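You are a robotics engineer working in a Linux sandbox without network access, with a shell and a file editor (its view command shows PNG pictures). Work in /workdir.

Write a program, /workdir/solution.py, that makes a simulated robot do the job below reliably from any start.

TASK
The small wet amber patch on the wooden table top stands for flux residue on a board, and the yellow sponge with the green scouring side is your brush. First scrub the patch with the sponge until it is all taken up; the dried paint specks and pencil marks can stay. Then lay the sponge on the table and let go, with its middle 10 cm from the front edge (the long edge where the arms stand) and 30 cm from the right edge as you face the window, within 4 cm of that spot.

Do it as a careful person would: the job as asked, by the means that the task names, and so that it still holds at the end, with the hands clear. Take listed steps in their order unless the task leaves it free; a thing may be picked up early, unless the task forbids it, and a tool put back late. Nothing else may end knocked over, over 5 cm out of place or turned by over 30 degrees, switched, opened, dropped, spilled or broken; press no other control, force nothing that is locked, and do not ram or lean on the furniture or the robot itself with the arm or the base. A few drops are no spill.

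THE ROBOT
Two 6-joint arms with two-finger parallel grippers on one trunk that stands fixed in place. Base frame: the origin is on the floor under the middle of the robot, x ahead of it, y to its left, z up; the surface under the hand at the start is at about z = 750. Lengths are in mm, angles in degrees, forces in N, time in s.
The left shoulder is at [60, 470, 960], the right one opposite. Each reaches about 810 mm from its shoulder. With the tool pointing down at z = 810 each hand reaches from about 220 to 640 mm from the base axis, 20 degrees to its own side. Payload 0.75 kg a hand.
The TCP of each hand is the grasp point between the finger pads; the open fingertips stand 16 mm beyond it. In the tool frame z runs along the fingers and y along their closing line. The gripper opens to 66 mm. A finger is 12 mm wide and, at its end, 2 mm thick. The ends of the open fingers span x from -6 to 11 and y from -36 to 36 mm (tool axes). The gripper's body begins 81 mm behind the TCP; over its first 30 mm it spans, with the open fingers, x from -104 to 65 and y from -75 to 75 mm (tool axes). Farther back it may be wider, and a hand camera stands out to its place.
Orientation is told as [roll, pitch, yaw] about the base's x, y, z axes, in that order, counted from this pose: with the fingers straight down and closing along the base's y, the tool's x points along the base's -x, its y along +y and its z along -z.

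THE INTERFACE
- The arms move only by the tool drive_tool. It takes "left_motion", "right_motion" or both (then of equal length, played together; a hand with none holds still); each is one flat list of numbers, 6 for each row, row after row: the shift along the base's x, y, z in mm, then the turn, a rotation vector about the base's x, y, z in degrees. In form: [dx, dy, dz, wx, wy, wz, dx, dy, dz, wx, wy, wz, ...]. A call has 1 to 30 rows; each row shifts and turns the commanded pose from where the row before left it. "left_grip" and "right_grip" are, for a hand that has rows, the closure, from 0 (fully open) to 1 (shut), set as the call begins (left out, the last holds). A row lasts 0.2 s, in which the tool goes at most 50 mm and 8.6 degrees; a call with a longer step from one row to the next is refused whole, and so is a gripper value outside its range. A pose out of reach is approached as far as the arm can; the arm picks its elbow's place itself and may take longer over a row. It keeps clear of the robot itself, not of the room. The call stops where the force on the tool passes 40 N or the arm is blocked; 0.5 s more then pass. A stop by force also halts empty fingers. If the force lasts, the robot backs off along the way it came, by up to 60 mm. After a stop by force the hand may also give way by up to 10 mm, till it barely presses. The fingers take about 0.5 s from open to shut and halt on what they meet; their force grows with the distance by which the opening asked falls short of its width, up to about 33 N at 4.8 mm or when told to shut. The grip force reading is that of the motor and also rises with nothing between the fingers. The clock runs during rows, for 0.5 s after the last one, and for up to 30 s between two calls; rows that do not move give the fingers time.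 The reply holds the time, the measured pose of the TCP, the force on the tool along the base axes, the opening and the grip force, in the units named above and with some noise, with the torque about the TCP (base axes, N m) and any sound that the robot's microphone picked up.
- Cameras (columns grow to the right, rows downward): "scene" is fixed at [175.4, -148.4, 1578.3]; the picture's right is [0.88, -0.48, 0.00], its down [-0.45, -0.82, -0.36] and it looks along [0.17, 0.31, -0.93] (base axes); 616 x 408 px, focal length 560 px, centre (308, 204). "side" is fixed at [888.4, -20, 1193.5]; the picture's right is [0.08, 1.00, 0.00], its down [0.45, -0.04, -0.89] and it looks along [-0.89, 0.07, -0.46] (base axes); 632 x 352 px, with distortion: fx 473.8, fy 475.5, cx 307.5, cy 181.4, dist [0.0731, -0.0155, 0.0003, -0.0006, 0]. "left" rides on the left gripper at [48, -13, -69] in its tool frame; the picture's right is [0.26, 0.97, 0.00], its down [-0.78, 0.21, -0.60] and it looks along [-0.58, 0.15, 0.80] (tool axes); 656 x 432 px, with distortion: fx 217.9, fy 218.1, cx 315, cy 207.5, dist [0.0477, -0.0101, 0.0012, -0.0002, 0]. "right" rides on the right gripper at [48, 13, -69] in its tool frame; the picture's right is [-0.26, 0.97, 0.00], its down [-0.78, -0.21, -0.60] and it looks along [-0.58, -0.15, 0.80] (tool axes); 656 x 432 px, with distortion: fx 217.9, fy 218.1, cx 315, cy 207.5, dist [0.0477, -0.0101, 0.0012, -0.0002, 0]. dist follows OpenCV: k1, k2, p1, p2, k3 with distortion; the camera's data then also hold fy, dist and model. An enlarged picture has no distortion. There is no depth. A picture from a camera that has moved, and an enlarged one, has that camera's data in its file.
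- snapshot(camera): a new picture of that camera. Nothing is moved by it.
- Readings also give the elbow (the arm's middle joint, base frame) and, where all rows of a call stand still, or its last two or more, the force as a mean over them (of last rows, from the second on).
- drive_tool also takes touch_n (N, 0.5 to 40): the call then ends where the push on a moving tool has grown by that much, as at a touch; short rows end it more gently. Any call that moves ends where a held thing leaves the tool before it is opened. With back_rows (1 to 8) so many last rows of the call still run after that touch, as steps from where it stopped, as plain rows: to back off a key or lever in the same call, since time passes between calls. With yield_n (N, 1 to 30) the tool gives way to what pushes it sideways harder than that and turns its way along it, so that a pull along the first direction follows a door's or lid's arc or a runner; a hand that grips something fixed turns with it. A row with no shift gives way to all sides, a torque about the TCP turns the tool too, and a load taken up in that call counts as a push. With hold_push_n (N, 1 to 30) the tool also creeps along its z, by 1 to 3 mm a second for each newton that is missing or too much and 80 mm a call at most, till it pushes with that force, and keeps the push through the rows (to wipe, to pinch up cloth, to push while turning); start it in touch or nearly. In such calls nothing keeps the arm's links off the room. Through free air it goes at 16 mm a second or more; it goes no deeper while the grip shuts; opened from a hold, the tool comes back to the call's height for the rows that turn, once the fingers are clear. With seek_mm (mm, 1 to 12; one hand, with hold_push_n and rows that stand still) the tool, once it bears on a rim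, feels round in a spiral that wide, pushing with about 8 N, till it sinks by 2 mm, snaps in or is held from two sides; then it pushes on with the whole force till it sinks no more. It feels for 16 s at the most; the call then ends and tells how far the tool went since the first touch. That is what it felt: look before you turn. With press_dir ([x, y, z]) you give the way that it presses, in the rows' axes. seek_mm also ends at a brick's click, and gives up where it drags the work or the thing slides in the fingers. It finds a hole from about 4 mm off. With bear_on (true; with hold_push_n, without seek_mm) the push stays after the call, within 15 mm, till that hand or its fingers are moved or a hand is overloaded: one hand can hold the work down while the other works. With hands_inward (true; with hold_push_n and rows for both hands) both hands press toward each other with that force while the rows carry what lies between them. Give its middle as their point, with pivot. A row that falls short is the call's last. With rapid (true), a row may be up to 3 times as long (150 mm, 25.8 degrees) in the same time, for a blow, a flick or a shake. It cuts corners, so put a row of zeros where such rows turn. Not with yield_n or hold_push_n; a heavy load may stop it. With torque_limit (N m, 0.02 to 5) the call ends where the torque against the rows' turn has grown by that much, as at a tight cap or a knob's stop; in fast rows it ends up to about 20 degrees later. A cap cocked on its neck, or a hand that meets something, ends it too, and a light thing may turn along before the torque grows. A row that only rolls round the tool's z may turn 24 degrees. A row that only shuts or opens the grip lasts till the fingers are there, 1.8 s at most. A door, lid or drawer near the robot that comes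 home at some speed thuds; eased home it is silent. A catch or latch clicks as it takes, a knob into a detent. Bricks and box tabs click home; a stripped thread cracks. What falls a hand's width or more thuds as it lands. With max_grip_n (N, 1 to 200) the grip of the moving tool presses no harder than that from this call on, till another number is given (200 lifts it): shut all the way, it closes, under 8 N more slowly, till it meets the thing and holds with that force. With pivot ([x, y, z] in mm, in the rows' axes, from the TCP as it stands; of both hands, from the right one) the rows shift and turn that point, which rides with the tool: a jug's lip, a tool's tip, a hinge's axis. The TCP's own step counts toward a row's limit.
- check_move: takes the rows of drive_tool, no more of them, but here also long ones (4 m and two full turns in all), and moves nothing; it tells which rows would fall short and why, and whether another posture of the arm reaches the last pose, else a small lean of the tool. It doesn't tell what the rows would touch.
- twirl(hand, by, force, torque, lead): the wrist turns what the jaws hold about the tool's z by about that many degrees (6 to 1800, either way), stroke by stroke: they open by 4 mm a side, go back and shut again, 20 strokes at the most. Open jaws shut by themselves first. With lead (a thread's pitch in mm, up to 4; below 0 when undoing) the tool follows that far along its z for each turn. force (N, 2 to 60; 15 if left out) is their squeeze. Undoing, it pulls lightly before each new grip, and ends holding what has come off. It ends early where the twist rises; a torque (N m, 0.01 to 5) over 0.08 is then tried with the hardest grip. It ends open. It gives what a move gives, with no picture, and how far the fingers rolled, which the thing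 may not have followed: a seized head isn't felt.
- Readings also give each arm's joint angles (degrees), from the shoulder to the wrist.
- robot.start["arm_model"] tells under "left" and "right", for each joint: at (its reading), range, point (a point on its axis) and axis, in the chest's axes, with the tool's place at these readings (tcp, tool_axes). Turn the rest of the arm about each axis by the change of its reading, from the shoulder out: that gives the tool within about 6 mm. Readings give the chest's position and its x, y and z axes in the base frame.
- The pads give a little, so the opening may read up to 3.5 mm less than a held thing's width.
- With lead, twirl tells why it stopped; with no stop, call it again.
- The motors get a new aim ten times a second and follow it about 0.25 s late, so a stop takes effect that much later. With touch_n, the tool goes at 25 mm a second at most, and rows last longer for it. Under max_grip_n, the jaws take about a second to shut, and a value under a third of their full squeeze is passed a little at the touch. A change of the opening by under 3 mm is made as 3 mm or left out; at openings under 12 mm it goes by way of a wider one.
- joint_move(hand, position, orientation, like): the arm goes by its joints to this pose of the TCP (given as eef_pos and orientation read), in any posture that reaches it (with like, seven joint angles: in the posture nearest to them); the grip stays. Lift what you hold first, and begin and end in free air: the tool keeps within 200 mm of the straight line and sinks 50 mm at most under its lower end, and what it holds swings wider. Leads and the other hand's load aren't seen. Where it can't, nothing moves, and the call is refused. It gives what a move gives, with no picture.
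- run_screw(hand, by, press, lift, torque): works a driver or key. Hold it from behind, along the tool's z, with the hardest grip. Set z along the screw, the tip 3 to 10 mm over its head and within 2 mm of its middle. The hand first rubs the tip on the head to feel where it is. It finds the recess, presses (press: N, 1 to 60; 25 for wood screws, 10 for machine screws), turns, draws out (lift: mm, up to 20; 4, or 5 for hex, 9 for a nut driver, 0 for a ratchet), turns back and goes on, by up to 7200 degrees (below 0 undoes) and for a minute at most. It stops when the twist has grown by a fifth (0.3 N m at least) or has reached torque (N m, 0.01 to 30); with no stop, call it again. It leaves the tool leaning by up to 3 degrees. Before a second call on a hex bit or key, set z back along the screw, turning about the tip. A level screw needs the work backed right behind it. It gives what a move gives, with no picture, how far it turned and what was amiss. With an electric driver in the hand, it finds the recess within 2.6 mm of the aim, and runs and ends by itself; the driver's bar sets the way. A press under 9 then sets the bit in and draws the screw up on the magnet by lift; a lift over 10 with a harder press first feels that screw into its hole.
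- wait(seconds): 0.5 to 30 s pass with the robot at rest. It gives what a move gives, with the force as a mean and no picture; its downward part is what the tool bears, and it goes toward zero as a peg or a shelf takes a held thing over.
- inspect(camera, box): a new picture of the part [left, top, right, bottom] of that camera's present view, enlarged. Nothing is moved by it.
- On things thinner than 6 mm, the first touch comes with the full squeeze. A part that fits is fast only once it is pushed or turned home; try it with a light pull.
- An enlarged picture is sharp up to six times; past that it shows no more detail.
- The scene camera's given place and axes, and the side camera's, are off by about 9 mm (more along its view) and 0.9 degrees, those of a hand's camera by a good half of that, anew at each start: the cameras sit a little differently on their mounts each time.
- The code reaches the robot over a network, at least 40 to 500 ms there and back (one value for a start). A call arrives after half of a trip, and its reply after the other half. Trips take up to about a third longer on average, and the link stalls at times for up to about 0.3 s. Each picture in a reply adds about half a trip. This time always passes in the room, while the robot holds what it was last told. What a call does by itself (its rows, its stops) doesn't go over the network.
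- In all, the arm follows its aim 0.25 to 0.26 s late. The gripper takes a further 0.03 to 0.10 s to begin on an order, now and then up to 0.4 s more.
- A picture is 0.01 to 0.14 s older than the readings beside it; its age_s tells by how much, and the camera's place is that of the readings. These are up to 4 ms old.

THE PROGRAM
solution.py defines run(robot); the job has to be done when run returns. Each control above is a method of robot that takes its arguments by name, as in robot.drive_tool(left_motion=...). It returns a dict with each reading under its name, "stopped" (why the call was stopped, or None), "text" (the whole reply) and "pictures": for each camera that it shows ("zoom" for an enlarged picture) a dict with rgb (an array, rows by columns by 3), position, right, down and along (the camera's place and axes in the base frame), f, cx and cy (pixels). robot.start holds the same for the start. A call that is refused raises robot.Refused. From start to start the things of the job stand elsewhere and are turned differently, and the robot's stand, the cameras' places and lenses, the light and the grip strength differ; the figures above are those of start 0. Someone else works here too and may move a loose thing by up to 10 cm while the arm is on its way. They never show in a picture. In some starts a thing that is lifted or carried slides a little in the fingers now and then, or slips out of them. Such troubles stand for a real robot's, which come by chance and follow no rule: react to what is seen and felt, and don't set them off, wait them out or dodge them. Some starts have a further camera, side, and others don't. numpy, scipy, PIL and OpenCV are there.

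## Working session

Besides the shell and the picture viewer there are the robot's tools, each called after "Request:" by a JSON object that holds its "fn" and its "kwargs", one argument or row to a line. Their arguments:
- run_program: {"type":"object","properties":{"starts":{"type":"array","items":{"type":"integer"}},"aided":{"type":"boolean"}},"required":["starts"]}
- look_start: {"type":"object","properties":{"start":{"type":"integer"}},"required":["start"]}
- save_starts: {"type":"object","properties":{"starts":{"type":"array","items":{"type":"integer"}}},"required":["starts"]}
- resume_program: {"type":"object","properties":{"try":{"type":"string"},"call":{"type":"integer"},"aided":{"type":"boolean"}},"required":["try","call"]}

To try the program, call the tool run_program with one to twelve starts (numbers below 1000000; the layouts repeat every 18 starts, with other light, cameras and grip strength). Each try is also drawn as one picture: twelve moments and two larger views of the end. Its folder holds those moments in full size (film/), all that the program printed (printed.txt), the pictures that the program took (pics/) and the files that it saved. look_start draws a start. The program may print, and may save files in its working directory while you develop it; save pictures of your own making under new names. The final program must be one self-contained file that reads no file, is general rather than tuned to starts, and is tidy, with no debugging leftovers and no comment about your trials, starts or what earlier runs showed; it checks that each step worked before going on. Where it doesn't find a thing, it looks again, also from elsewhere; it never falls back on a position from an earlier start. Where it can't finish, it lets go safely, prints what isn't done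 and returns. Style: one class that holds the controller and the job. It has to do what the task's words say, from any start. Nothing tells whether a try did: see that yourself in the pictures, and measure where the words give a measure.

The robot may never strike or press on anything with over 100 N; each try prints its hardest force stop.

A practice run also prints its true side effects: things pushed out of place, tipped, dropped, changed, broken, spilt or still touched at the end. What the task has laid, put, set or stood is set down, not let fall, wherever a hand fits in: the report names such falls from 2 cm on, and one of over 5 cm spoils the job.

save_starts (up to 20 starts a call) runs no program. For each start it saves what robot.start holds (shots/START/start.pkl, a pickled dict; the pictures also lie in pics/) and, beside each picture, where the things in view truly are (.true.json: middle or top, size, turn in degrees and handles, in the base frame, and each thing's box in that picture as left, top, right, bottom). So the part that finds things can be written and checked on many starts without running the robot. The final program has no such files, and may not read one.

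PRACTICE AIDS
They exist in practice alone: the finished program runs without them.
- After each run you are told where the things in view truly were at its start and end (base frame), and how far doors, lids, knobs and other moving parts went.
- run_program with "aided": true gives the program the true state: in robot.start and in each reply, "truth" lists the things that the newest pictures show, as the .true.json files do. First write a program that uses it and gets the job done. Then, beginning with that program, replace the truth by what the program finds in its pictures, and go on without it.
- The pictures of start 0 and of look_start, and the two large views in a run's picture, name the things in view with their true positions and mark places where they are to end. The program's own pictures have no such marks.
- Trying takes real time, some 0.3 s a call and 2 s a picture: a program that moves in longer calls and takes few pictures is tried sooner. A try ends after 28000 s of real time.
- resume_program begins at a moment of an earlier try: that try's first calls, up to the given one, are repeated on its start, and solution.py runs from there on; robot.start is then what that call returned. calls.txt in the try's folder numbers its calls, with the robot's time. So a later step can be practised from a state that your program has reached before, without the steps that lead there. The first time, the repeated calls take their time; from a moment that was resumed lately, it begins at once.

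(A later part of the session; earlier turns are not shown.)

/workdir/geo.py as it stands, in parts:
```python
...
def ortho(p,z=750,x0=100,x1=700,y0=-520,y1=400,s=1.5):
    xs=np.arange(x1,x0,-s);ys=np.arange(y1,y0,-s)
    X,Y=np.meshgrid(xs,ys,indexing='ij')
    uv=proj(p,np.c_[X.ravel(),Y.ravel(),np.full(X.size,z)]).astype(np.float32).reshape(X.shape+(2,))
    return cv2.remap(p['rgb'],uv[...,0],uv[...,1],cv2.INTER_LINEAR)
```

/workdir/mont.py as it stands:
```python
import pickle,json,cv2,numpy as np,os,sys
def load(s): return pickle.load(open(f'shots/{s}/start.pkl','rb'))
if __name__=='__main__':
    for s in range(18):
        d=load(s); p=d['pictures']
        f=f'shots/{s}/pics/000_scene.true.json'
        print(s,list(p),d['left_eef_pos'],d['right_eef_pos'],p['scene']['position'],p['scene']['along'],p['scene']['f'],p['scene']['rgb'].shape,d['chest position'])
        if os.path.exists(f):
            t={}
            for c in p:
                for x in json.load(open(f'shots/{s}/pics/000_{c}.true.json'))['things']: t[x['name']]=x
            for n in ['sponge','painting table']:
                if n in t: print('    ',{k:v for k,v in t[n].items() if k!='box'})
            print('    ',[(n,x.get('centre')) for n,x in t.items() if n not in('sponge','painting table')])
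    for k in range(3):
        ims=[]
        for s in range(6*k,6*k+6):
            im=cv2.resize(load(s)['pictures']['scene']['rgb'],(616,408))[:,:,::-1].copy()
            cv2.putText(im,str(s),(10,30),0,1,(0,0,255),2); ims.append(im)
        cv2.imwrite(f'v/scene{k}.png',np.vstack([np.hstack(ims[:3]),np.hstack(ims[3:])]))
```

```bash
cd /workdir; cat > solution.py <<'E'
import numpy as np, pickle
from scipy.spatial.transform import Rotation as Rot
def run(robot):
    r=robot.start
    h='right'
    log=[]
    sp=[t for t in r['truth'] if t['name']=='sponge'][0]
    c=np.array(sp['centre']); k=np.array(sp['corners'])[:,:2]
    e=max([k[1]-k[0],k[2]-k[1]],key=np.linalg.norm); yaw=(np.degrees(np.arctan2(e[1],e[0]))+90)%180-90
    st={'p':np.array(r[h+'_eef_pos']),'R':Rot.from_euler('xyz',r[h+'_orientation'],degrees=True)}
    def show(tag,o):
        log.append((tag,dict(st),o))
        print(tag,'t',o['clock'],'cmd',st['p'].round(1),st['R'].as_euler('xyz',degrees=True).round(1),'err',(np.array(o[h+'_eef_pos'])-st['p']).round(1),o[h+'_orientation'],'F',o[h+'_ft_force'],'w',o[h+'_gripper_width'],o[h+'_grip_force'],o['stopped'],list(o.get('pictures',{})))
    def go(pos,rpy,n=None,**kw):
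        T=Rot.from_euler('xyz',rpy,degrees=True); d=np.array(pos)-st['p']; w=(T*st['R'].inv()).as_rotvec(degrees=True)
        n=n or int(max(np.linalg.norm(d)/25,np.linalg.norm(w)/6))+1
        o=robot.drive_tool(**{h+'_motion':[float(v) for v in list(np.r_[d,w]/n)*n]},**kw)
        st['p']=np.array(pos,float); st['R']=T
        show('go',o); return o
    o=go([c[0],c[1],900],[0,0,yaw]); print(o['text'])
    show('wait',robot.wait(seconds=1))
    o=robot.snapshot(camera='right'); show('snap',o); print(o['text'])
    for z in (850,820):
        go([c[0],c[1],z],[0,0,yaw]); show('snap',robot.snapshot(camera='right'))
    show('snap',robot.snapshot(camera='scene'))
    o=robot.inspect(camera='scene',box=[300,180,450,280]); show('zoom',o); print({k:v for k,v in o['pictures']['zoom'].items() if k!='rgb'},o['pictures']['zoom']['rgb'].shape)
    for ax in (0,1,2):
        for d in (1,1,1,1,2,2,2,-2,-2,-2,-2,-2,-2,-2,4):
            p=st['p'].copy(); p[ax]+=d; go(p,[0,0,yaw])
    pickle.dump(log,open('log.pkl','wb'))
E
```

```text
(no output)
```

Request:
{"fn": "run_program", "kwargs": {
  "starts": [2],
  "aided": true
}}

```text
start 2: the program crashed; ended at 4 s after 3 calls; force stops 0; side effects: none; picture: runs/003_start2/film.png
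truly, at the start (base frame, mm): sponge middle [349.0, -73.0, 766.0]; painting table top [650.0, 350.0, 750.0], turned -90.0 degrees; round brush middle [602.0, 137.0, 760.0], turned 0.0 degrees; fine brush middle [602.0, 115.0, 759.0], turned 0.0 degrees; thick brush middle [601.0, 93.0, 761.0], turned 0.0 degrees; jar cap middle [569.0, 374.0, 783.0], turned -55.0 degrees; shape worksheet middle [625.0, -150.0, 750.0], its own corners [[515.0, -5.0, 750.0], [525.0, -302.0, 750.0], [735.0, -295.0, 750.0], [725.0, 2.0, 750.0]], 100% lying open; brush rest middle [645.0, 115.0, 758.0], turned -90.0 degrees; paint jar middle [569.0, 374.0, 768.0], turned -55.0 degrees; jar cap middle [622.0, 356.0, 783.0], turned 147.0 degrees; paint jar middle [622.0, 356.0, 768.0], turned 147.0 degrees; letter worksheet middle [637.0, 359.0, 750.0], its own corners [[532.0, 507.0, 750.0], [532.0, 210.0, 750.0], [742.0, 210.0, 750.0], [742.0, 507.0, 750.0]], 100% lying open; paint jar middle [654.0, 435.0, 768.0], turned -90.0 degrees
truly, at the end (base frame, mm): sponge middle [349.0, -73.0, 766.0]; painting table top [650.0, 350.0, 750.0], turned -90.0 degrees; round brush middle [602.0, 137.0, 760.0], turned 0.0 degrees; shape worksheet middle [625.0, -150.0, 750.0], its own corners [[515.0, -5.0, 750.0], [525.0, -302.0, 750.0], [735.0, -295.0, 750.0], [725.0, 2.0, 750.0]], 100% lying open; fine brush middle [602.0, 115.0, 759.0], turned 0.0 degrees; thick brush middle [601.0, 93.0, 761.0], turned 0.0 degrees; jar cap middle [569.0, 374.0, 783.0], turned -55.0 degrees; brush rest middle [645.0, 115.0, 758.0], turned -90.0 degrees; paint jar middle [569.0, 374.0, 768.0], turned -55.0 degrees; jar cap middle [622.0, 356.0, 783.0], turned 147.0 degrees; paint jar middle [622.0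, 356.0, 768.0], turned 147.0 degrees; letter worksheet middle [637.0, 359.0, 750.0], its own corners [[532.0, 507.0, 750.0], [532.0, 210.0, 750.0], [742.0, 210.0, 750.0], [742.0, 507.0, 750.0]], 100% lying open; paint jar middle [654.0, 435.0, 768.0], turned -90.0 degrees
go t 1.8 cmd [349. -73. 900.] [ 0.   0.  33.7] err [-0.5 -5.   0.2] [0.3, 0.4, 33.3] F [-9.9, -15.5, -0.8] w 65.9 0.1 None []
clock: 1.8
left_eef_pos: [382.3, 169.3, 993.2]
left_orientation: [0.5, 0.5, 0.0]
left_ft_force: [3.9, -3.9, 3.3]
left_moment: [0.27, 0.26, 0.01]
left_gripper_width: 65.9
left_grip_force: 0.3
left_joint angles: [43.0, 17.2, 0.0, 79.7, 0.1, 83.8, 42.9]
left_elbow: [166.9, 370.8, 1228.9]
right_eef_pos: [348.5, -78.0, 900.2]
right_orientation: [0.3, 0.4, 33.3]
right_ft_force: [-9.9, -15.5, -0.8]
right_moment: [-0.29, 0.12, -0.01]
right_gripper_width: 65.9
right_grip_force: 0.1
right_joint angles: [53.5, 30.0, 0.0, 77.4, 0.5, 72.8, 20.0]
right_elbow: [180.0, -307.9, 1189.9]
right joints allow a turn about the tool's z of: [150.0, -190.0]
chest position: [0.1, -0.1, 960.0]
chest axes: [[1.0, 0.0, 0.0], [0.0, 1.0, 0.0], [0.0, 0.0, 1.0]]
wait t 3.4 cmd [349. -73. 900.] [ 0.   0.  33.7] err [-0.1 -3.5  0. ] [0.4, 0.2, 33.5] F [-8.8, -11.6, 0.7] w 65.9 0.2 None []
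Traceback (most recent call last):
  File "solution.py", line 22, in run
    o=robot.snapshot(camera='right'); show('snap',o); print(o['text'])
                                      ~~~~^^^^^^^^^^
  File "solution.py", line 13, in show
    print(tag,'t',o['clock'],'cmd',st['p'].round(1),st['R'].as_euler('xyz',degrees=True).round(1),'err',(np.array(o[h+'_eef_pos'])-st['p']).round(1),o[h+'_orientation'],'F',o[h+'_ft_force'],'w',o[h+'_gripper_width'],o[h+'_grip_force'],o['stopped'],list(o.get('pictures',{})))
                  ~^^^^^^^^^
KeyError: 'clock'
```

```bash
cd /workdir; python3 - <<'E'
s=open('solution.py').read()
s=s.replace("        print(tag,'t'","        if 'clock' not in o: print(tag,o['text'][:200]); return\n        print(tag,'t'")
open('solution.py','w').write(s)
E
```

```text
(no output)
```

Request:
{"fn": "run_program", "kwargs": {
  "starts": [2],
  "aided": true
}}

```text
start 2: the program ran to its end; ended at 44 s after 54 calls; force stops 0; side effects: none; picture: runs/004_start2/film.png
truly, at the start (base frame, mm): sponge middle [349.0, -73.0, 766.0]; painting table top [650.0, 350.0, 750.0], turned -90.0 degrees; round brush middle [602.0, 137.0, 760.0], turned 0.0 degrees; fine brush middle [602.0, 115.0, 759.0], turned 0.0 degrees; thick brush middle [601.0, 93.0, 761.0], turned 0.0 degrees; jar cap middle [569.0, 374.0, 783.0], turned -55.0 degrees; shape worksheet middle [625.0, -150.0, 750.0], its own corners [[515.0, -5.0, 750.0], [525.0, -302.0, 750.0], [735.0, -295.0, 750.0], [725.0, 2.0, 750.0]], 100% lying open; brush rest middle [645.0, 115.0, 758.0], turned -90.0 degrees; paint jar middle [569.0, 374.0, 768.0], turned -55.0 degrees; jar cap middle [622.0, 356.0, 783.0], turned 147.0 degrees; paint jar middle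 [622.0, 356.0, 768.0], turned 147.0 degrees; letter worksheet middle [637.0, 359.0, 750.0], its own corners [[532.0, 507.0, 750.0], [532.0, 210.0, 750.0], [742.0, 210.0, 750.0], [742.0, 507.0, 750.0]], 100% lying open; paint jar middle [654.0, 435.0, 768.0], turned -90.0 degrees
truly, at the end (base frame, mm): sponge middle [349.0, -73.0, 766.0]; painting table top [650.0, 350.0, 750.0], turned -90.0 degrees; shape worksheet middle [625.0, -150.0, 750.0], its own corners [[515.0, -5.0, 750.0], [525.0, -302.0, 750.0], [735.0, -295.0, 750.0], [725.0, 2.0, 750.0]], 100% lying open; thick brush middle [601.0, 93.0, 761.0], turned 0.0 degrees; round brush middle [602.0, 137.0, 760.0], turned 0.0 degrees; fine brush middle [602.0, 115.0, 759.0], turned 0.0 degrees; jar cap middle [569.0, 374.0, 783.0], turned -55.0 degrees; brush rest middle [645.0, 115.0, 758.0], turned -90.0 degrees; paint jar middle [569.0, 374.0, 768.0], turned -55.0 degrees; jar cap middle [622.0, 356.0, 783.0], turned 147.0 degrees; paint jar middle [622.0, 356.0, 768.0], turned 147.0 degrees; letter worksheet middle [637.0, 359.0, 750.0], its own corners [[532.0, 507.0, 750.0], [532.0, 210.0, 750.0], [742.0, 210.0, 750.0], [742.0, 507.0, 750.0]], 100% lying open; paint jar middle [654.0, 435.0, 768.0], turned -90.0 degrees
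0.   0.  33.7] err [-3.4 -1.5 -3.9] [0.3, 0.6, 33.8] F [6.8, 11.7, -0.7] w 65.9 0.1 None []
go t 29.1 cmd [349. -73. 820.] [ 0.   0.  33.7] err [-2.9 -0.6 -4.7] [0.3, 0.6, 33.8] F [7.6, 11.4, -0.4] w 65.9 0.0 None []
go t 29.9 cmd [349. -75. 820.] [ 0.   0.  33.7] err [-3.2 -2.5 -8.1] [0.2, 0.9, 33.8] F [8.7, 13.0, -2.6] w 65.9 0.0 None []
go t 30.7 cmd [349. -77. 820.] [ 0.   0.  33.7] err [ -3.3  -2.9 -10.2] [0.1, 1.1, 33.8] F [10.2, 14.2, -3.3] w 65.9 0.2 None []
go t 31.5 cmd [349. -73. 820.] [ 0.   0.  33.7] err [-3.  -6.6 -9.6] [0.1, 1.1, 33.8] F [-5.7, -8.0, -4.1] w 65.9 0.0 None []
go t 32.4 cmd [349. -73. 821.] [ 0.   0.  33.7] err [ -3.   -6.5 -10.3] [0.1, 1.1, 33.8] F [-3.0, -5.3, -4.5] w 65.9 0.0 None []
go t 33.2 cmd [349. -73. 822.] [ 0.   0.  33.7] err [ -3.2  -6.9 -10.8] [0.1, 1.2, 33.8] F [-1.5, -4.7, -5.1] w 65.9 0.0 None []
go t 34.0 cmd [349. -73. 823.] [ 0.   0.  33.7] err [ -3.4  -7.  -11.5] [0.1, 1.3, 33.7] F [-2.1, -3.2, -6.2] w 65.9 0.0 None []
go t 34.9 cmd [349. -73. 824.] [ 0.   0.  33.7] err [ -3.6  -7.1 -11.9] [0.0, 1.5, 33.7] F [-3.3, -4.7, -6.3] w 65.9 0.0 None []
go t 35.7 cmd [349. -73. 826.] [ 0.   0.  33.7] err [ -3.8  -7.3 -13.5] [0.0, 1.6, 33.8] F [-2.1, -3.2, -6.5] w 65.9 0.1 None []
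go t 36.5 cmd [349. -73. 828.] [ 0.   0.  33.7] err [ -4.3  -7.8 -14.9] [-0.1, 1.8, 33.8] F [-2.9, -3.1, -8.2] w 65.9 0.2 None []
go t 37.4 cmd [349. -73. 830.] [ 0.   0.  33.7] err [ -4.1  -7.5 -16.1] [-0.1, 1.9, 33.8] F [-2.0, -3.2, -8.6] w 65.9 0.1 None []
go t 38.2 cmd [349. -73. 828.] [ 0.   0.  33.7] err [ -4.   -7.3 -13.7] [-0.1, 1.8, 33.8] F [1.1, 1.8, -4.8] w 65.9 0.0 None []
go t 39.0 cmd [349. -73. 826.] [ 0.   0.  33.7] err [ -3.5  -6.6 -11.4] [0.0, 1.6, 33.8] F [1.0, 1.0, -3.3] w 65.9 0.1 None []
go t 39.8 cmd [349. -73. 824.] [ 0.   0.  33.7] err [-2.8 -5.6 -9.1] [0.1, 1.2, 33.8] F [3.1, 3.3, -2.6] w 65.9 0.0 None []
go t 40.7 cmd [349. -73. 822.] [ 0.   0.  33.7] err [-2.3 -5.  -7. ] [0.2, 1.1, 33.8] F [0.5, 0.8, -1.2] w 65.9 0.1 None []
go t 41.5 cmd [349. -73. 820.] [ 0.   0.  33.7] err [-2.  -4.3 -5. ] [0.3, 0.8, 33.8] F [2.4, 2.3, -0.6] w 65.9 0.0 None []
go t 42.3 cmd [349. -73. 818.] [ 0.   0.  33.7] err [-1.5 -3.4 -3.1] [0.4, 0.5, 33.8] F [2.5, 3.8, 1.0] w 65.9 0.0 None []
go t 43.2 cmd [349. -73. 816.] [ 0.   0.  33.7] err [-0.8 -2.6 -1.1] [0.5, 0.3, 33.8] F [2.6, 3.5, 1.8] w 65.9 0.1 None []
go t 44.0 cmd [349. -73. 820.] [ 0.   0.  33.7] err [-1.2 -3.  -5.2] [0.4, 0.4, 33.8] F [1.0, -0.5, -1.3] w 65.9 0.1 None []
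```

```bash
cd /workdir; grep -v '^\(left\|right\|chest\|clock\)' runs/004_start2/printed.txt | cut -c1-250 | sed 's/ w 65.9.*//; s/\[ 0.   0.  33.7\]//' | head -42; ls runs/004_start2 runs/004_start2/pics
python3 - <<'E'
import cv2,numpy as np,glob
fs=sorted(glob.glob('/workdir/runs/004_start2/pics/*right.png'))[1:]+sorted(glob.glob('/workdir/runs/004_start2/pics/*zoom*.png'))
print(fs)
ims=[cv2.resize(cv2.imread(f),(656,432)) for f in fs]
cv2.imwrite('/workdir/v/a.png',np.vstack([np.hstack(ims[:2]),np.hstack(ims[2:4])]))
E
```

```text
go t 1.8 cmd [349. -73. 900.]  err [-0.5 -5.   0.2] [0.3, 0.4, 33.3] F [-9.9, -15.5, -0.8]
wait t 3.4 cmd [349. -73. 900.]  err [-0.1 -3.5  0. ] [0.4, 0.2, 33.5] F [-8.8, -11.6, 0.7]
snap taken
taken
go t 4.8 cmd [349. -73. 850.]  err [ 1.4 -1.6  5.8] [0.7, -0.6, 33.5] F [3.4, 3.8, 5.6]
snap taken
go t 6.1 cmd [349. -73. 820.]  err [ 1.1 -2.   6.1] [0.7, -0.6, 33.6] F [2.3, 3.0, 5.4]
snap taken
snap taken
zoom 4.08 times; it has an f, cx and cy of its own
{'position': array([ 198.8, -114. , 1583.3]), 'right': array([ 0.7371, -0.6758,  0.    ]), 'down': array([-0.6566, -0.7162, -0.2365]), 'along': array([ 0.1598,  0.1743, -0.9716]), 'f': 2286.8, 'cx': 34.6, 'cy': 97.9, 'age_s': 0.085} (408, 616, 3)
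go t 7.5 cmd [350. -73. 820.]  err [-0.3 -2.5  4. ] [0.6, -0.4, 33.6] F [-1.5, -2.0, 4.3]
go t 8.3 cmd [351. -73. 820.]  err [-1.4 -2.6  3.6] [0.6, -0.4, 33.7] F [-5.2, -6.3, 2.3]
go t 9.1 cmd [352. -73. 820.]  err [-2.6 -2.5  2.1] [0.5, -0.2, 33.8] F [-9.2, -12.4, 1.8]
go t 10.0 cmd [353. -73. 820.]  err [-3.2 -3.   1.9] [0.5, -0.1, 33.8] F [-12.1, -14.4, 0.7]
go t 10.8 cmd [355. -73. 820.]  err [-3.2 -2.4  1.7] [0.5, -0.1, 33.8] F [-11.8, -14.1, 0.5]
go t 11.6 cmd [357. -73. 820.]  err [-2.7 -2.9  1.8] [0.5, -0.1, 33.9] F [-12.6, -14.2, 1.2]
go t 12.4 cmd [359. -73. 820.]  err [-3.6 -2.7  1.6] [0.5, -0.1, 33.9] F [-12.7, -14.0, 2.4]
go t 13.3 cmd [357. -73. 820.]  err [-1.3 -3.   1.6] [0.5, -0.1, 33.9] F [-5.4, -6.3, 0.8]
go t 14.1 cmd [355. -73. 820.]  err [ 0.4 -2.7  1.6] [0.5, -0.1, 33.8] F [0.9, -1.9, 2.1]
go t 14.9 cmd [353. -73. 820.]  err [ 0.3 -2.3  0. ] [0.5, 0.0, 33.8] F [6.3, 6.4, 3.3]
go t 15.8 cmd [351. -73. 820.]  err [ 0.9 -2.  -0.7] [0.5, 0.1, 33.8] F [6.1, 7.0, 1.3]
go t 16.6 cmd [349. -73. 820.]  err [-0.3 -2.8 -3.3] [0.4, 0.4, 33.8] F [7.4, 8.6, 0.8]
go t 17.4 cmd [347. -73. 820.]  err [-0.8 -3.5 -5.2] [0.3, 0.6, 33.8] F [8.4, 10.6, -1.0]
go t 18.3 cmd [345. -73. 820.]  err [-1.4 -3.9 -7. ] [0.2, 0.8, 33.8] F [9.9, 11.9, -2.2]
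go t 19.1 cmd [349. -73. 820.]  err [-5.  -4.2 -7. ] [0.2, 0.8, 33.8] F [-6.5, -7.3, -2.6]
go t 19.9 cmd [349. -72. 820.]  err [-4.7 -4.8 -6.4] [0.2, 0.8, 33.8] F [-7.9, -9.1, -3.2]
go t 20.8 cmd [349. -71. 820.]  err [-4.3 -5.3 -5.4] [0.2, 0.7, 33.8] F [-6.8, -9.7, -2.3]
go t 21.6 cmd [349. -70. 820.]  err [-3.4 -5.4 -4.7] [0.3, 0.6, 33.8] F [-7.6, -10.8, -1.1]
go t 22.4 cmd [349. -69. 820.]  err [-2.1 -4.6 -2.3] [0.4, 0.3, 33.8] F [-8.4, -12.6, -1.0]
go t 23.2 cmd [349. -67. 820.]  err [-1.4 -5.  -0.7] [0.5, 0.1, 33.8] F [-9.5, -13.8, 1.2]
go t 24.1 cmd [349. -65. 820.]  err [-1.1 -4.4  1.9] [0.6, -0.1, 33.8] F [-9.7, -15.7, 1.9]
go t 24.9 cmd [349. -63. 820.]  err [-1.5 -4.5  1.2] [0.6, -0.1, 33.8] F [-10.4, -15.2, 0.4]
go t 25.7 cmd [349. -65. 820.]  err [-1.5 -2.3  1.2] [0.6, -0.1, 33.8] F [-5.4, -7.9, 1.3]
go t 26.6 cmd [349. -67. 820.]  err [-1.5 -0.3  1.2] [0.6, -0.1, 33.8] F [-2.0, 1.8, 1.3]
go t 27.4 cmd [349. -69. 820.]  err [-2.1 -0.5 -0.7] [0.5, 0.2, 33.8] F [4.7, 8.9, 1.5]
go t 28.2 cmd [349. -71. 820.]  err [-3.4 -1.5 -3.9] [0.3, 0.6, 33.8] F [6.8, 11.7, -0.7]
go t 29.1 cmd [349. -73. 820.]  err [-2.9 -0.6 -4.7] [0.3, 0.6, 33.8] F [7.6, 11.4, -0.4]
go t 29.9 cmd [349. -75. 820.]  err [-3.2 -2.5 -8.1] [0.2, 0.9, 33.8] F [8.7, 13.0, -2.6]
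go t 30.7 cmd [349. -77. 820.]  err [ -3.3  -2.9 -10.2] [0.1, 1.1, 33.8] F [10.2, 14.2, -3.3]
go t 31.5 cmd [349. -73. 820.]  err [-3.  -6.6 -9.6] [0.1, 1.1, 33.8] F [-5.7, -8.0, -4.1]
go t 32.4 cmd [349. -73. 821.]  err [ -3.   -6.5 -10.3] [0.1, 1.1, 33.8] F [-3.0, -5.3, -4.5]
runs/004_start2:
calls.txt
film
film.png
log.pkl
pics
printed.txt
solution.py

runs/004_start2/pics:
000_left.json
000_left.png
000_right.json
000_right.png
000_scene.json
000_scene.png
000_side.json
000_side.png
003_right.json
003_right.png
005_right.json
005_right.png
008_right.json
008_right.png
009_scene.json
009_scene.png
010_zoom.json
010_zoom.png
['/workdir/runs/004_start2/pics/003_right.png', '/workdir/runs/004_start2/pics/005_right.png', '/workdir/runs/004_start2/pics/008_right.png', '/workdir/runs/004_start2/pics/010_zoom.png']
```

View /workdir/v/a.png

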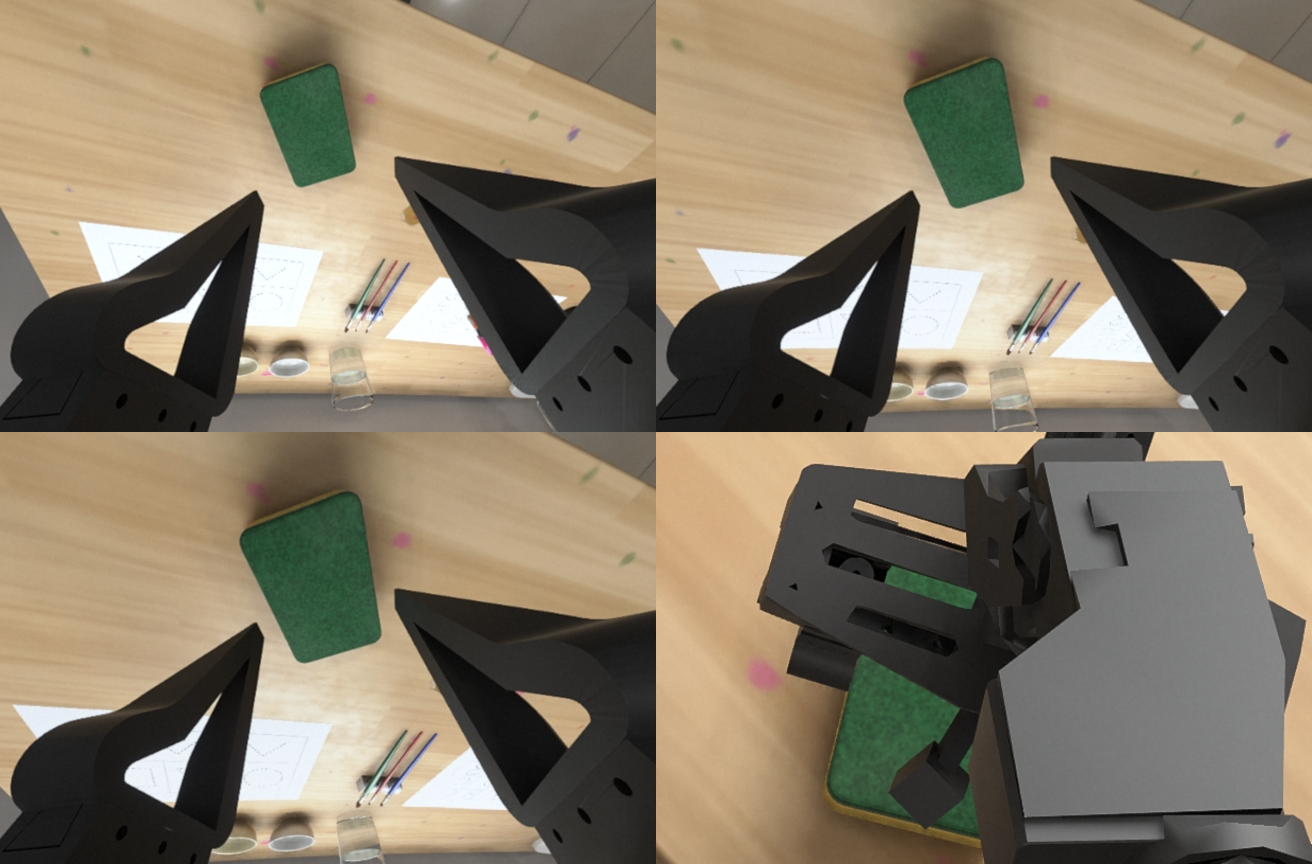

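```bash
cd /workdir; python3 - <<'E'
import cv2,numpy as np
from mont import load
im=cv2.imread('runs/004_start2/pics/008_right.png')
a=cv2.resize(im[40:250,225:445],None,fx=4,fy=4,interpolation=cv2.INTER_CUBIC)
b=cv2.imread('shots/17/pics/000_side.png'); import json
bx=[t for t in json.load(open('shots/17/pics/000_side.true.json'))['things'] if t['name']=='sponge'][0]['box']
b=b[bx[1]-10:bx[3]+10,bx[0]-10:bx[2]+10]; b=cv2.resize(b,None,fx=6,fy=6,interpolation=cv2.INTER_CUBIC)
o=np.zeros((840,880+b.shape[1],3),np.uint8); o[:,:880]=a; o[:b.shape[0],880:]=b
cv2.imwrite('v/a.png',o)
from scipy.spatial.transform import Rotation as Rot
for s in range(18):
    d=load(s)
    for h in ('right',):
        p=d['pictures'][h]; R=Rot.from_euler('xyz',d[h+'_orientation'],degrees=True).as_matrix()@np.diag([-1,1,-1])
        print(s,h,(R.T@(p['position']-d[h+'_eef_pos'])).round(1),(R.T@p['along']).round(3),(R.T@p['right']).round(3),p['f'],p['cx'],p['cy'],p['rgb'].shape,p.get('dist'),p.get('model'))
E
```

```text
0 right [ 47.9  13.1 -69.2] [-0.578 -0.152  0.802] [-0.256  0.967 -0.   ] 217.9 315.0 207.5 (432, 656, 3) [ 0.0477 -0.0101  0.0012 -0.0002  0.    ] radial
1 right [ 47.6  12.8 -69.1] [-0.575 -0.151  0.804] [-0.255  0.967 -0.   ] 217.9 315.0 207.5 (432, 656, 3) [ 0.0477 -0.0101  0.0012 -0.0002  0.    ] radial
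2 right [ 47.9  12.1 -69.2] [-0.577 -0.153  0.802] [-0.257  0.966 -0.001] 217.9 315.0 207.5 (432, 656, 3) [ 0.0477 -0.0101  0.0012 -0.0002  0.    ] radial
3 right [ 48.1  13.1 -68.9] [-0.577 -0.152  0.803] [-0.256  0.967 -0.002] 217.9 315.0 207.5 (432, 656, 3) [ 0.0477 -0.0101  0.0012 -0.0002  0.    ] radial
4 right [ 48.2  12.5 -69.2] [-0.577 -0.154  0.802] [-0.257  0.966  0.   ] 217.9 315.0 207.5 (432, 656, 3) [ 0.0477 -0.0101  0.0012 -0.0002  0.    ] radial
5 right [ 47.6  13.  -69.3] [-0.578 -0.152  0.802] [-0.255  0.967 -0.001] 217.9 315.0 207.5 (432, 656, 3) [ 0.0477 -0.0101  0.0012 -0.0002  0.    ] radial
6 right [ 47.6  12.  -69.2] [-0.575 -0.152  0.804] [-0.257  0.966 -0.001] 217.9 315.0 207.5 (432, 656, 3) [ 0.0477 -0.0101  0.0012 -0.0002  0.    ] radial
7 right [ 47.4  12.6 -69.2] [-0.576 -0.152  0.803] [-0.256  0.967 -0.   ] 217.9 315.0 207.5 (432, 656, 3) [ 0.0477 -0.0101  0.0012 -0.0002  0.    ] radial
8 right [ 47.6  13.4 -68.9] [-0.577 -0.153  0.803] [-0.255  0.967  0.001] 217.9 315.0 207.5 (432, 656, 3) [ 0.0477 -0.0101  0.0012 -0.0002  0.    ] radial
9 right [ 48.1  12.4 -69.1] [-0.577 -0.151  0.803] [-0.254  0.967 -0.   ] 217.9 315.0 207.5 (432, 656, 3) [ 0.0477 -0.0101  0.0012 -0.0002  0.    ] radial
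10 right [ 47.4  13.1 -69.1] [-0.578 -0.153  0.802] [-0.255  0.967  0.   ] 217.9 315.0 207.5 (432, 656, 3) [ 0.0477 -0.0101  0.0012 -0.0002  0.    ] radial
11 right [ 47.4  12.4 -69. ] [-0.577 -0.154  0.802] [-0.257  0.967  0.001] 217.9 315.0 207.5 (432, 656, 3) [ 0.0477 -0.0101  0.0012 -0.0002  0.    ] radial
12 right [ 48.2  12.3 -68.8] [-0.577 -0.153  0.802] [-0.256  0.967  0.   ] 217.9 315.0 207.5 (432, 656, 3) [ 0.0477 -0.0101  0.0012 -0.0002  0.    ] radial
13 right [ 48.1  12.5 -68.7] [-0.576 -0.153  0.803] [-0.256  0.967  0.   ] 217.9 315.0 207.5 (432, 656, 3) [ 0.0477 -0.0101  0.0012 -0.0002  0.    ] radial
14 right [ 47.2  12.7 -68.8] [-0.577 -0.154  0.802] [-0.258  0.966 -0.   ] 217.9 315.0 207.5 (432, 656, 3) [ 0.0477 -0.0101  0.0012 -0.0002  0.    ] radial
15 right [ 48.3  12.6 -69. ] [-0.577 -0.152  0.802] [-0.255  0.967 -0.001] 217.9 315.0 207.5 (432, 656, 3) [ 0.0477 -0.0101  0.0012 -0.0002  0.    ] radial
16 right [ 48.2  12.9 -69.1] [-0.575 -0.152  0.804] [-0.255  0.967  0.   ] 217.9 315.0 207.5 (432, 656, 3) [ 0.0477 -0.0101  0.0012 -0.0002  0.    ] radial
17 right [ 48.   12.2 -69.1] [-0.577 -0.152  0.803] [-0.257  0.966 -0.002] 217.9 315.0 207.5 (432, 656, 3) [ 0.0477 -0.0101  0.0012 -0.0002  0.    ] radial
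```

View /workdir/v/a.png

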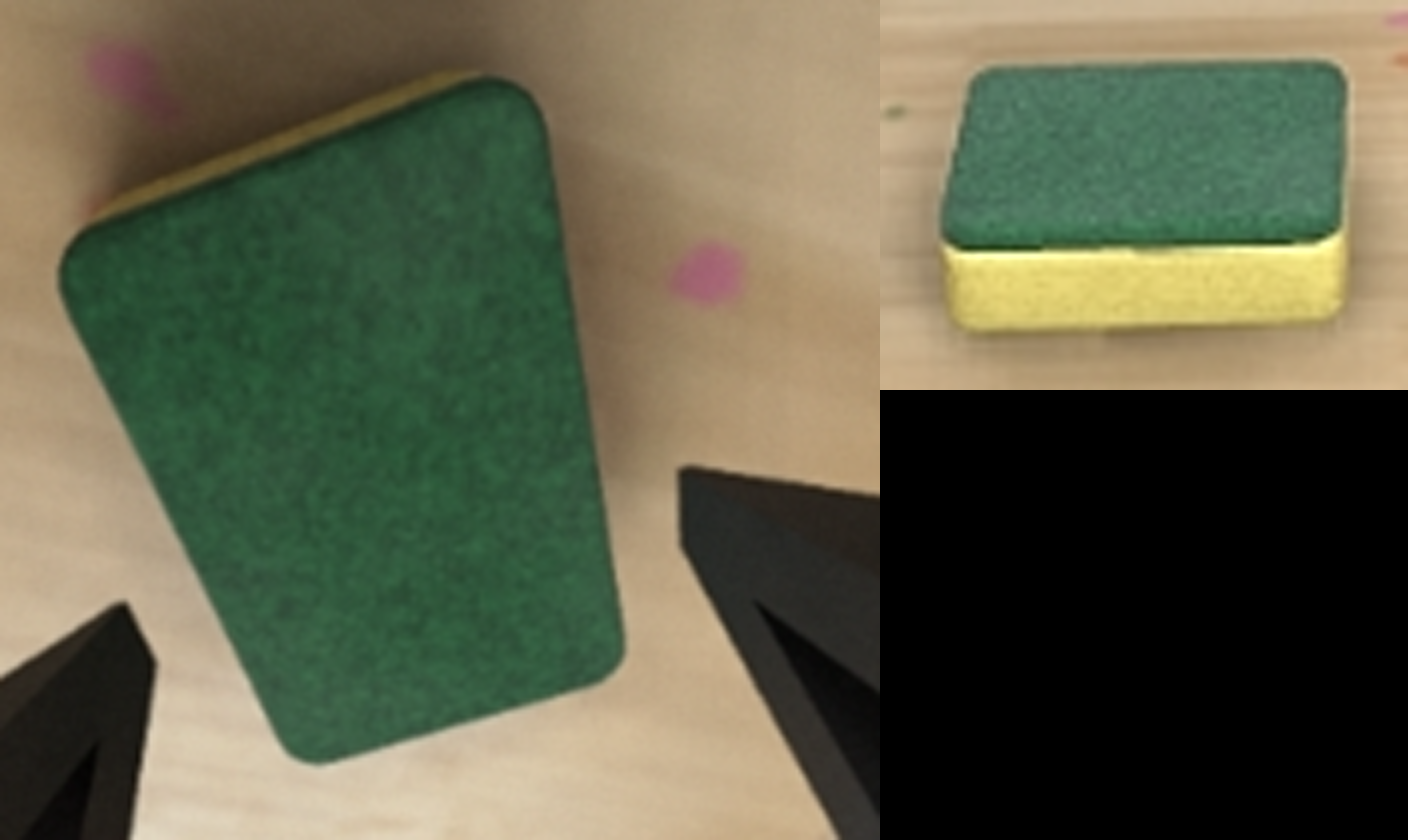

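```bash
cd /workdir; cat > fing.py <<'E'
import cv2,numpy as np
from mont import load
from scipy.optimize import least_squares
from scipy.spatial.transform import Rotation as Rot
def norm(p,uv):
    K=np.array([[p['f'],0,p['cx']],[0,p.get('fy',p['f']),p['cy']],[0,0,1]])
    return cv2.undistortPoints(np.asarray(uv,float).reshape(-1,1,2),K,np.asarray(p.get('dist',np.zeros(5)),float)).reshape(-1,2)
def hull_d(X,n):
    q=X[:,:2]/X[:,2:]
    h=q[cv2.convexHull((q*1000).astype(np.float32),returnPoints=False)[:,0]]
    e=np.roll(h,-1,0)-h; nn=np.c_[e[:,1],-e[:,0]]/np.linalg.norm(e,axis=1)[:,None]
    return (n@nn.T-(h*nn).sum(1)).max(1)
def mount(h):
    s=1 if h=='right' else -1
    al=np.array([-0.577,-0.153*s,0.802]);ri=np.array([-0.256*s,0.967,0]);al/=np.linalg.norm(al);ri-=al*(ri@al);ri/=np.linalg.norm(ri)
    return np.array([47.8,12.7*s,-69.1]),np.array([ri,np.cross(al,ri),al])
def tips(p,h):
    g=cv2.GaussianBlur(p['rgb'].astype(np.float32).max(2),(0,0),.7)
    o,R=mount(h); out=[]
    for s in (-1,1):
        c=R@(np.array([0,33*s,16])-o); u,v=int(p['cx']+p['f']*c[0]/c[2]),int(p['cy']+p['f']*c[1]/c[2])
        w=g[v-50:v+50,u-50:u+50]; w=cv2.resize(w,None,fx=3,fy=3,interpolation=cv2.INTER_CUBIC)
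        lo,hi=np.percentile(w,4),np.percentile(w,50)
        if hi<110: return None
        m=(w<(lo+hi)/2).astype(np.uint8)
        m=cv2.morphologyEx(m,cv2.MORPH_OPEN,np.ones((7,7),np.uint8))
        cs=max(cv2.findContours(m,cv2.RETR_EXTERNAL,cv2.CHAIN_APPROX_NONE)[0],key=cv2.contourArea)[:,0]
        cs=(cs+.5)/3-.5+[u-50,v-50]
        d=np.array([-s*.6,-.8]); t=cs[np.argmax(cs@d)]
        k=cs[np.linalg.norm(cs-t,axis=1)<30][::4]
        out.append(k)
    return out
def finger(s,P):
    xa,xb,y1,x0,x1,y2=P
    return np.array([[x,s*y,16] for x in (xa,xb) for y in (33,y1)]+[[x,s*y,-14] for x in (x0,x1) for y in (33,y2)])
if __name__=='__main__':
    D=[]
    for s in range(18):
        d=load(s)
        for h in ('left','right'):
            p=d['pictures'][h]; t=tips(p,h)
            if t: D.append((s,h,p,[norm(p,k) for k in t],t))
    def res(P,off,h,n):
        o,R=mount(h)
        return np.concatenate([hull_d((finger(s,P)-o-off)@R.T,k)*218 for s,k in zip((-1,1),n)])
    P=np.array([-6,6,35,-12,12,42.])
    for it in range(3):
        F=[least_squares(lambda x:res(P,x,h,n),np.zeros(3),loss='soft_l1',diff_step=None,x_scale=1) for s,h,p,n,t in D]
        e=np.array([np.sqrt(np.mean(res(P,f.x,d[1],d[3])**2)) for f,d in zip(F,D)])
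        G=[i for i in range(len(D)) if e[i]<max(np.median(e)*1.3,.6)]
        def allres(x):
            return np.concatenate([res(x[:6],x[6+3*j:9+3*j],D[i][1],D[i][3]) for j,i in enumerate(G)]+[x[6:]/3])
        x=least_squares(allres,np.r_[P,np.concatenate([F[i].x for i in G])],loss='soft_l1',max_nfev=30).x; P=x[:6]
        print(P.round(2),len(G),x[6:].reshape(-1,3).mean(0).round(2),x[6:].reshape(-1,3).std(0).round(2))
    for f,d,ee in zip(F,D,e): print(d[0],d[1],f.x.round(1),round(ee,2))
E
python3 fing.py
```

```text
[-0.61  9.08 34.16 -6.8  15.74 45.48] 25 [ 0.23 -0.46 -0.75] [4.38 2.74 3.74]
[-1.66  8.06 34.22 -7.58 14.58 46.11] 18 [-0.05 -0.29 -0.96] [4.68 2.71 3.99]
[-1.4   8.32 34.28 -7.42 14.77 46.28] 19 [ 0.04 -0.31 -0.71] [4.61 2.64 4.01]
0 left [ 4.7 -0.6 -0.5] 0.19
0 right [ -2.5   1.2 -34.8] 5.69
1 left [-11.1   0.3   7. ] 1.58
1 right [-2.4 -4.2 -2.5] 0.66
2 left [-3.3 -0.6  3.5] 0.6
2 right [ 7.8 -3.2 -5.6] 0.24
3 left [-3.8  0.8  1.2] 0.58
4 left [ 0.5 -2.   5. ] 0.31
4 right [ 0.9 -3.5  0.3] 0.33
5 left [ 8.6  5.3 -8.5] 0.39
5 right [ 3.3  1.6 -3.3] 0.67
6 left [-7.2  1.1 -0.4] 0.32
7 left [ 2.5 -0.4 -1.7] 2.76
7 right [-2.1 -0.   2.2] 0.18
8 left [ 4.8 -1.3 -4.2] 0.17
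8 right [ 1.8  4.5 -5.1] 0.34
9 left [ 4.  -1.3 -6. ] 3.77
9 right [-0.8  0.7 -1.7] 1.72
10 left [-0.6  2.2 -4.2] 0.19
10 right [  1.3  16.4 -66.2] 6.28
11 left [-1.6  0.1 -2.4] 0.8
11 right [-1.6 -3.2  2. ] 0.45
12 left [-3.  -1.4  4.8] 0.28
12 right [0.7 0.4 0.7] 0.23
13 left [-4.1 -4.7 -0.1] 0.68
13 right [ 2.5  0.5 -8.5] 0.27
14 left [-6.7 -1.9  4.9] 0.72
14 right [-13.8   3.    3.7] 8.3
15 left [ 4.5  0.  -9.2] 5.89
15 right [-3.4  3.6 -1.5] 0.62
16 left [-9.2  2.1  2.4] 0.36
16 right [ 0.2 -5.6 -0.6] 0.23
17 left [-6.1 -1.5  1.8] 0.29
```

```bash
cd /workdir; cat > off.py <<'E'
OFF={0:(0,0),1:(0,0),2:(0,-50),3:(0,-50),4:(0,-50),5:(-50,0),6:(-50,-100),7:(-100,0),8:(-50,0),9:(0,0),10:(0,-100),11:(-50,-50),12:(-50,-100),13:(0,-100),14:(-50,-50),15:(-50,-50),16:(-100,0),17:(-50,-50)}
E
python3 - <<'E'
from geo import *
from mont import load
from off import OFF
T=[]
for s in range(18):
    p=load(s)['pictures']['scene']; ox,oy=OFF[s]
    o=ortho(p,750,410+ox-80,410+ox+80,145+oy-80,145+oy+80,1.0)
    f=np.log(cv2.GaussianBlur(o.astype(np.float32),(0,0),1.2)+4)
    a=f[...,0]-f[...,2]; b=f[...,0]-f[...,1]
    da=a-np.median(a); db=b-np.median(b); dl=f[...,0]-np.median(f[...,0])
    m=da>0.22
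    print(s,'wood',np.median(o.reshape(-1,3),0),round(np.median(a),2),round(np.median(b),2),'patch',m.sum(),np.median(da[m]).round(2),np.median(db[m]).round(2),np.median(dl[m]).round(2))
    T.append(np.vstack([o[:,:,::-1],cv2.cvtColor(np.clip(da*300+60,0,255).astype(np.uint8),cv2.COLOR_GRAY2BGR)]))
cv2.imwrite('v/a.png',np.vstack([np.hstack(T[:9]),np.hstack(T[9:])]))
E
```

```text
0 wood [193. 165. 130.] 0.38 0.15 patch 1302 0.36 0.1 -0.23
1 wood [188. 166. 136.] 0.31 0.12 patch 1110 0.36 0.09 -0.2
2 wood [176. 146. 110.] 0.46 0.18 patch 1259 0.35 0.11 -0.22
3 wood [190. 157. 123.] 0.42 0.18 patch 1140 0.37 0.1 -0.19
4 wood [234. 198. 153.] 0.41 0.16 patch 1388 0.34 0.09 -0.21
5 wood [242. 206. 154.] 0.44 0.16 patch 1282 0.36 0.1 -0.2
6 wood [193. 162. 123.] 0.44 0.18 patch 895 0.34 0.1 -0.21
7 wood [180. 153. 121.] 0.39 0.16 patch 1300 0.34 0.1 -0.21
8 wood [212. 176. 136.] 0.43 0.18 patch 1237 0.35 0.09 -0.22
9 wood [172. 144. 113.] 0.4 0.17 patch 1169 0.36 0.1 -0.2
10 wood [183. 159. 121.] 0.4 0.14 patch 1320 0.32 0.09 -0.22
11 wood [187. 160. 125.] 0.38 0.15 patch 1197 0.36 0.1 -0.19
12 wood [185. 158. 121.] 0.42 0.16 patch 1233 0.36 0.1 -0.21
13 wood [190. 164. 135.] 0.33 0.14 patch 1106 0.35 0.1 -0.22
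14 wood [180. 153. 119.] 0.41 0.16 patch 1287 0.33 0.1 -0.21
15 wood [180. 162. 134.] 0.29 0.1 patch 1061 0.35 0.09 -0.21
16 wood [217. 187. 154.] 0.34 0.15 patch 1257 0.34 0.08 -0.21
17 wood [220. 196. 164.] 0.29 0.11 patch 1151 0.34 0.09 -0.21
```

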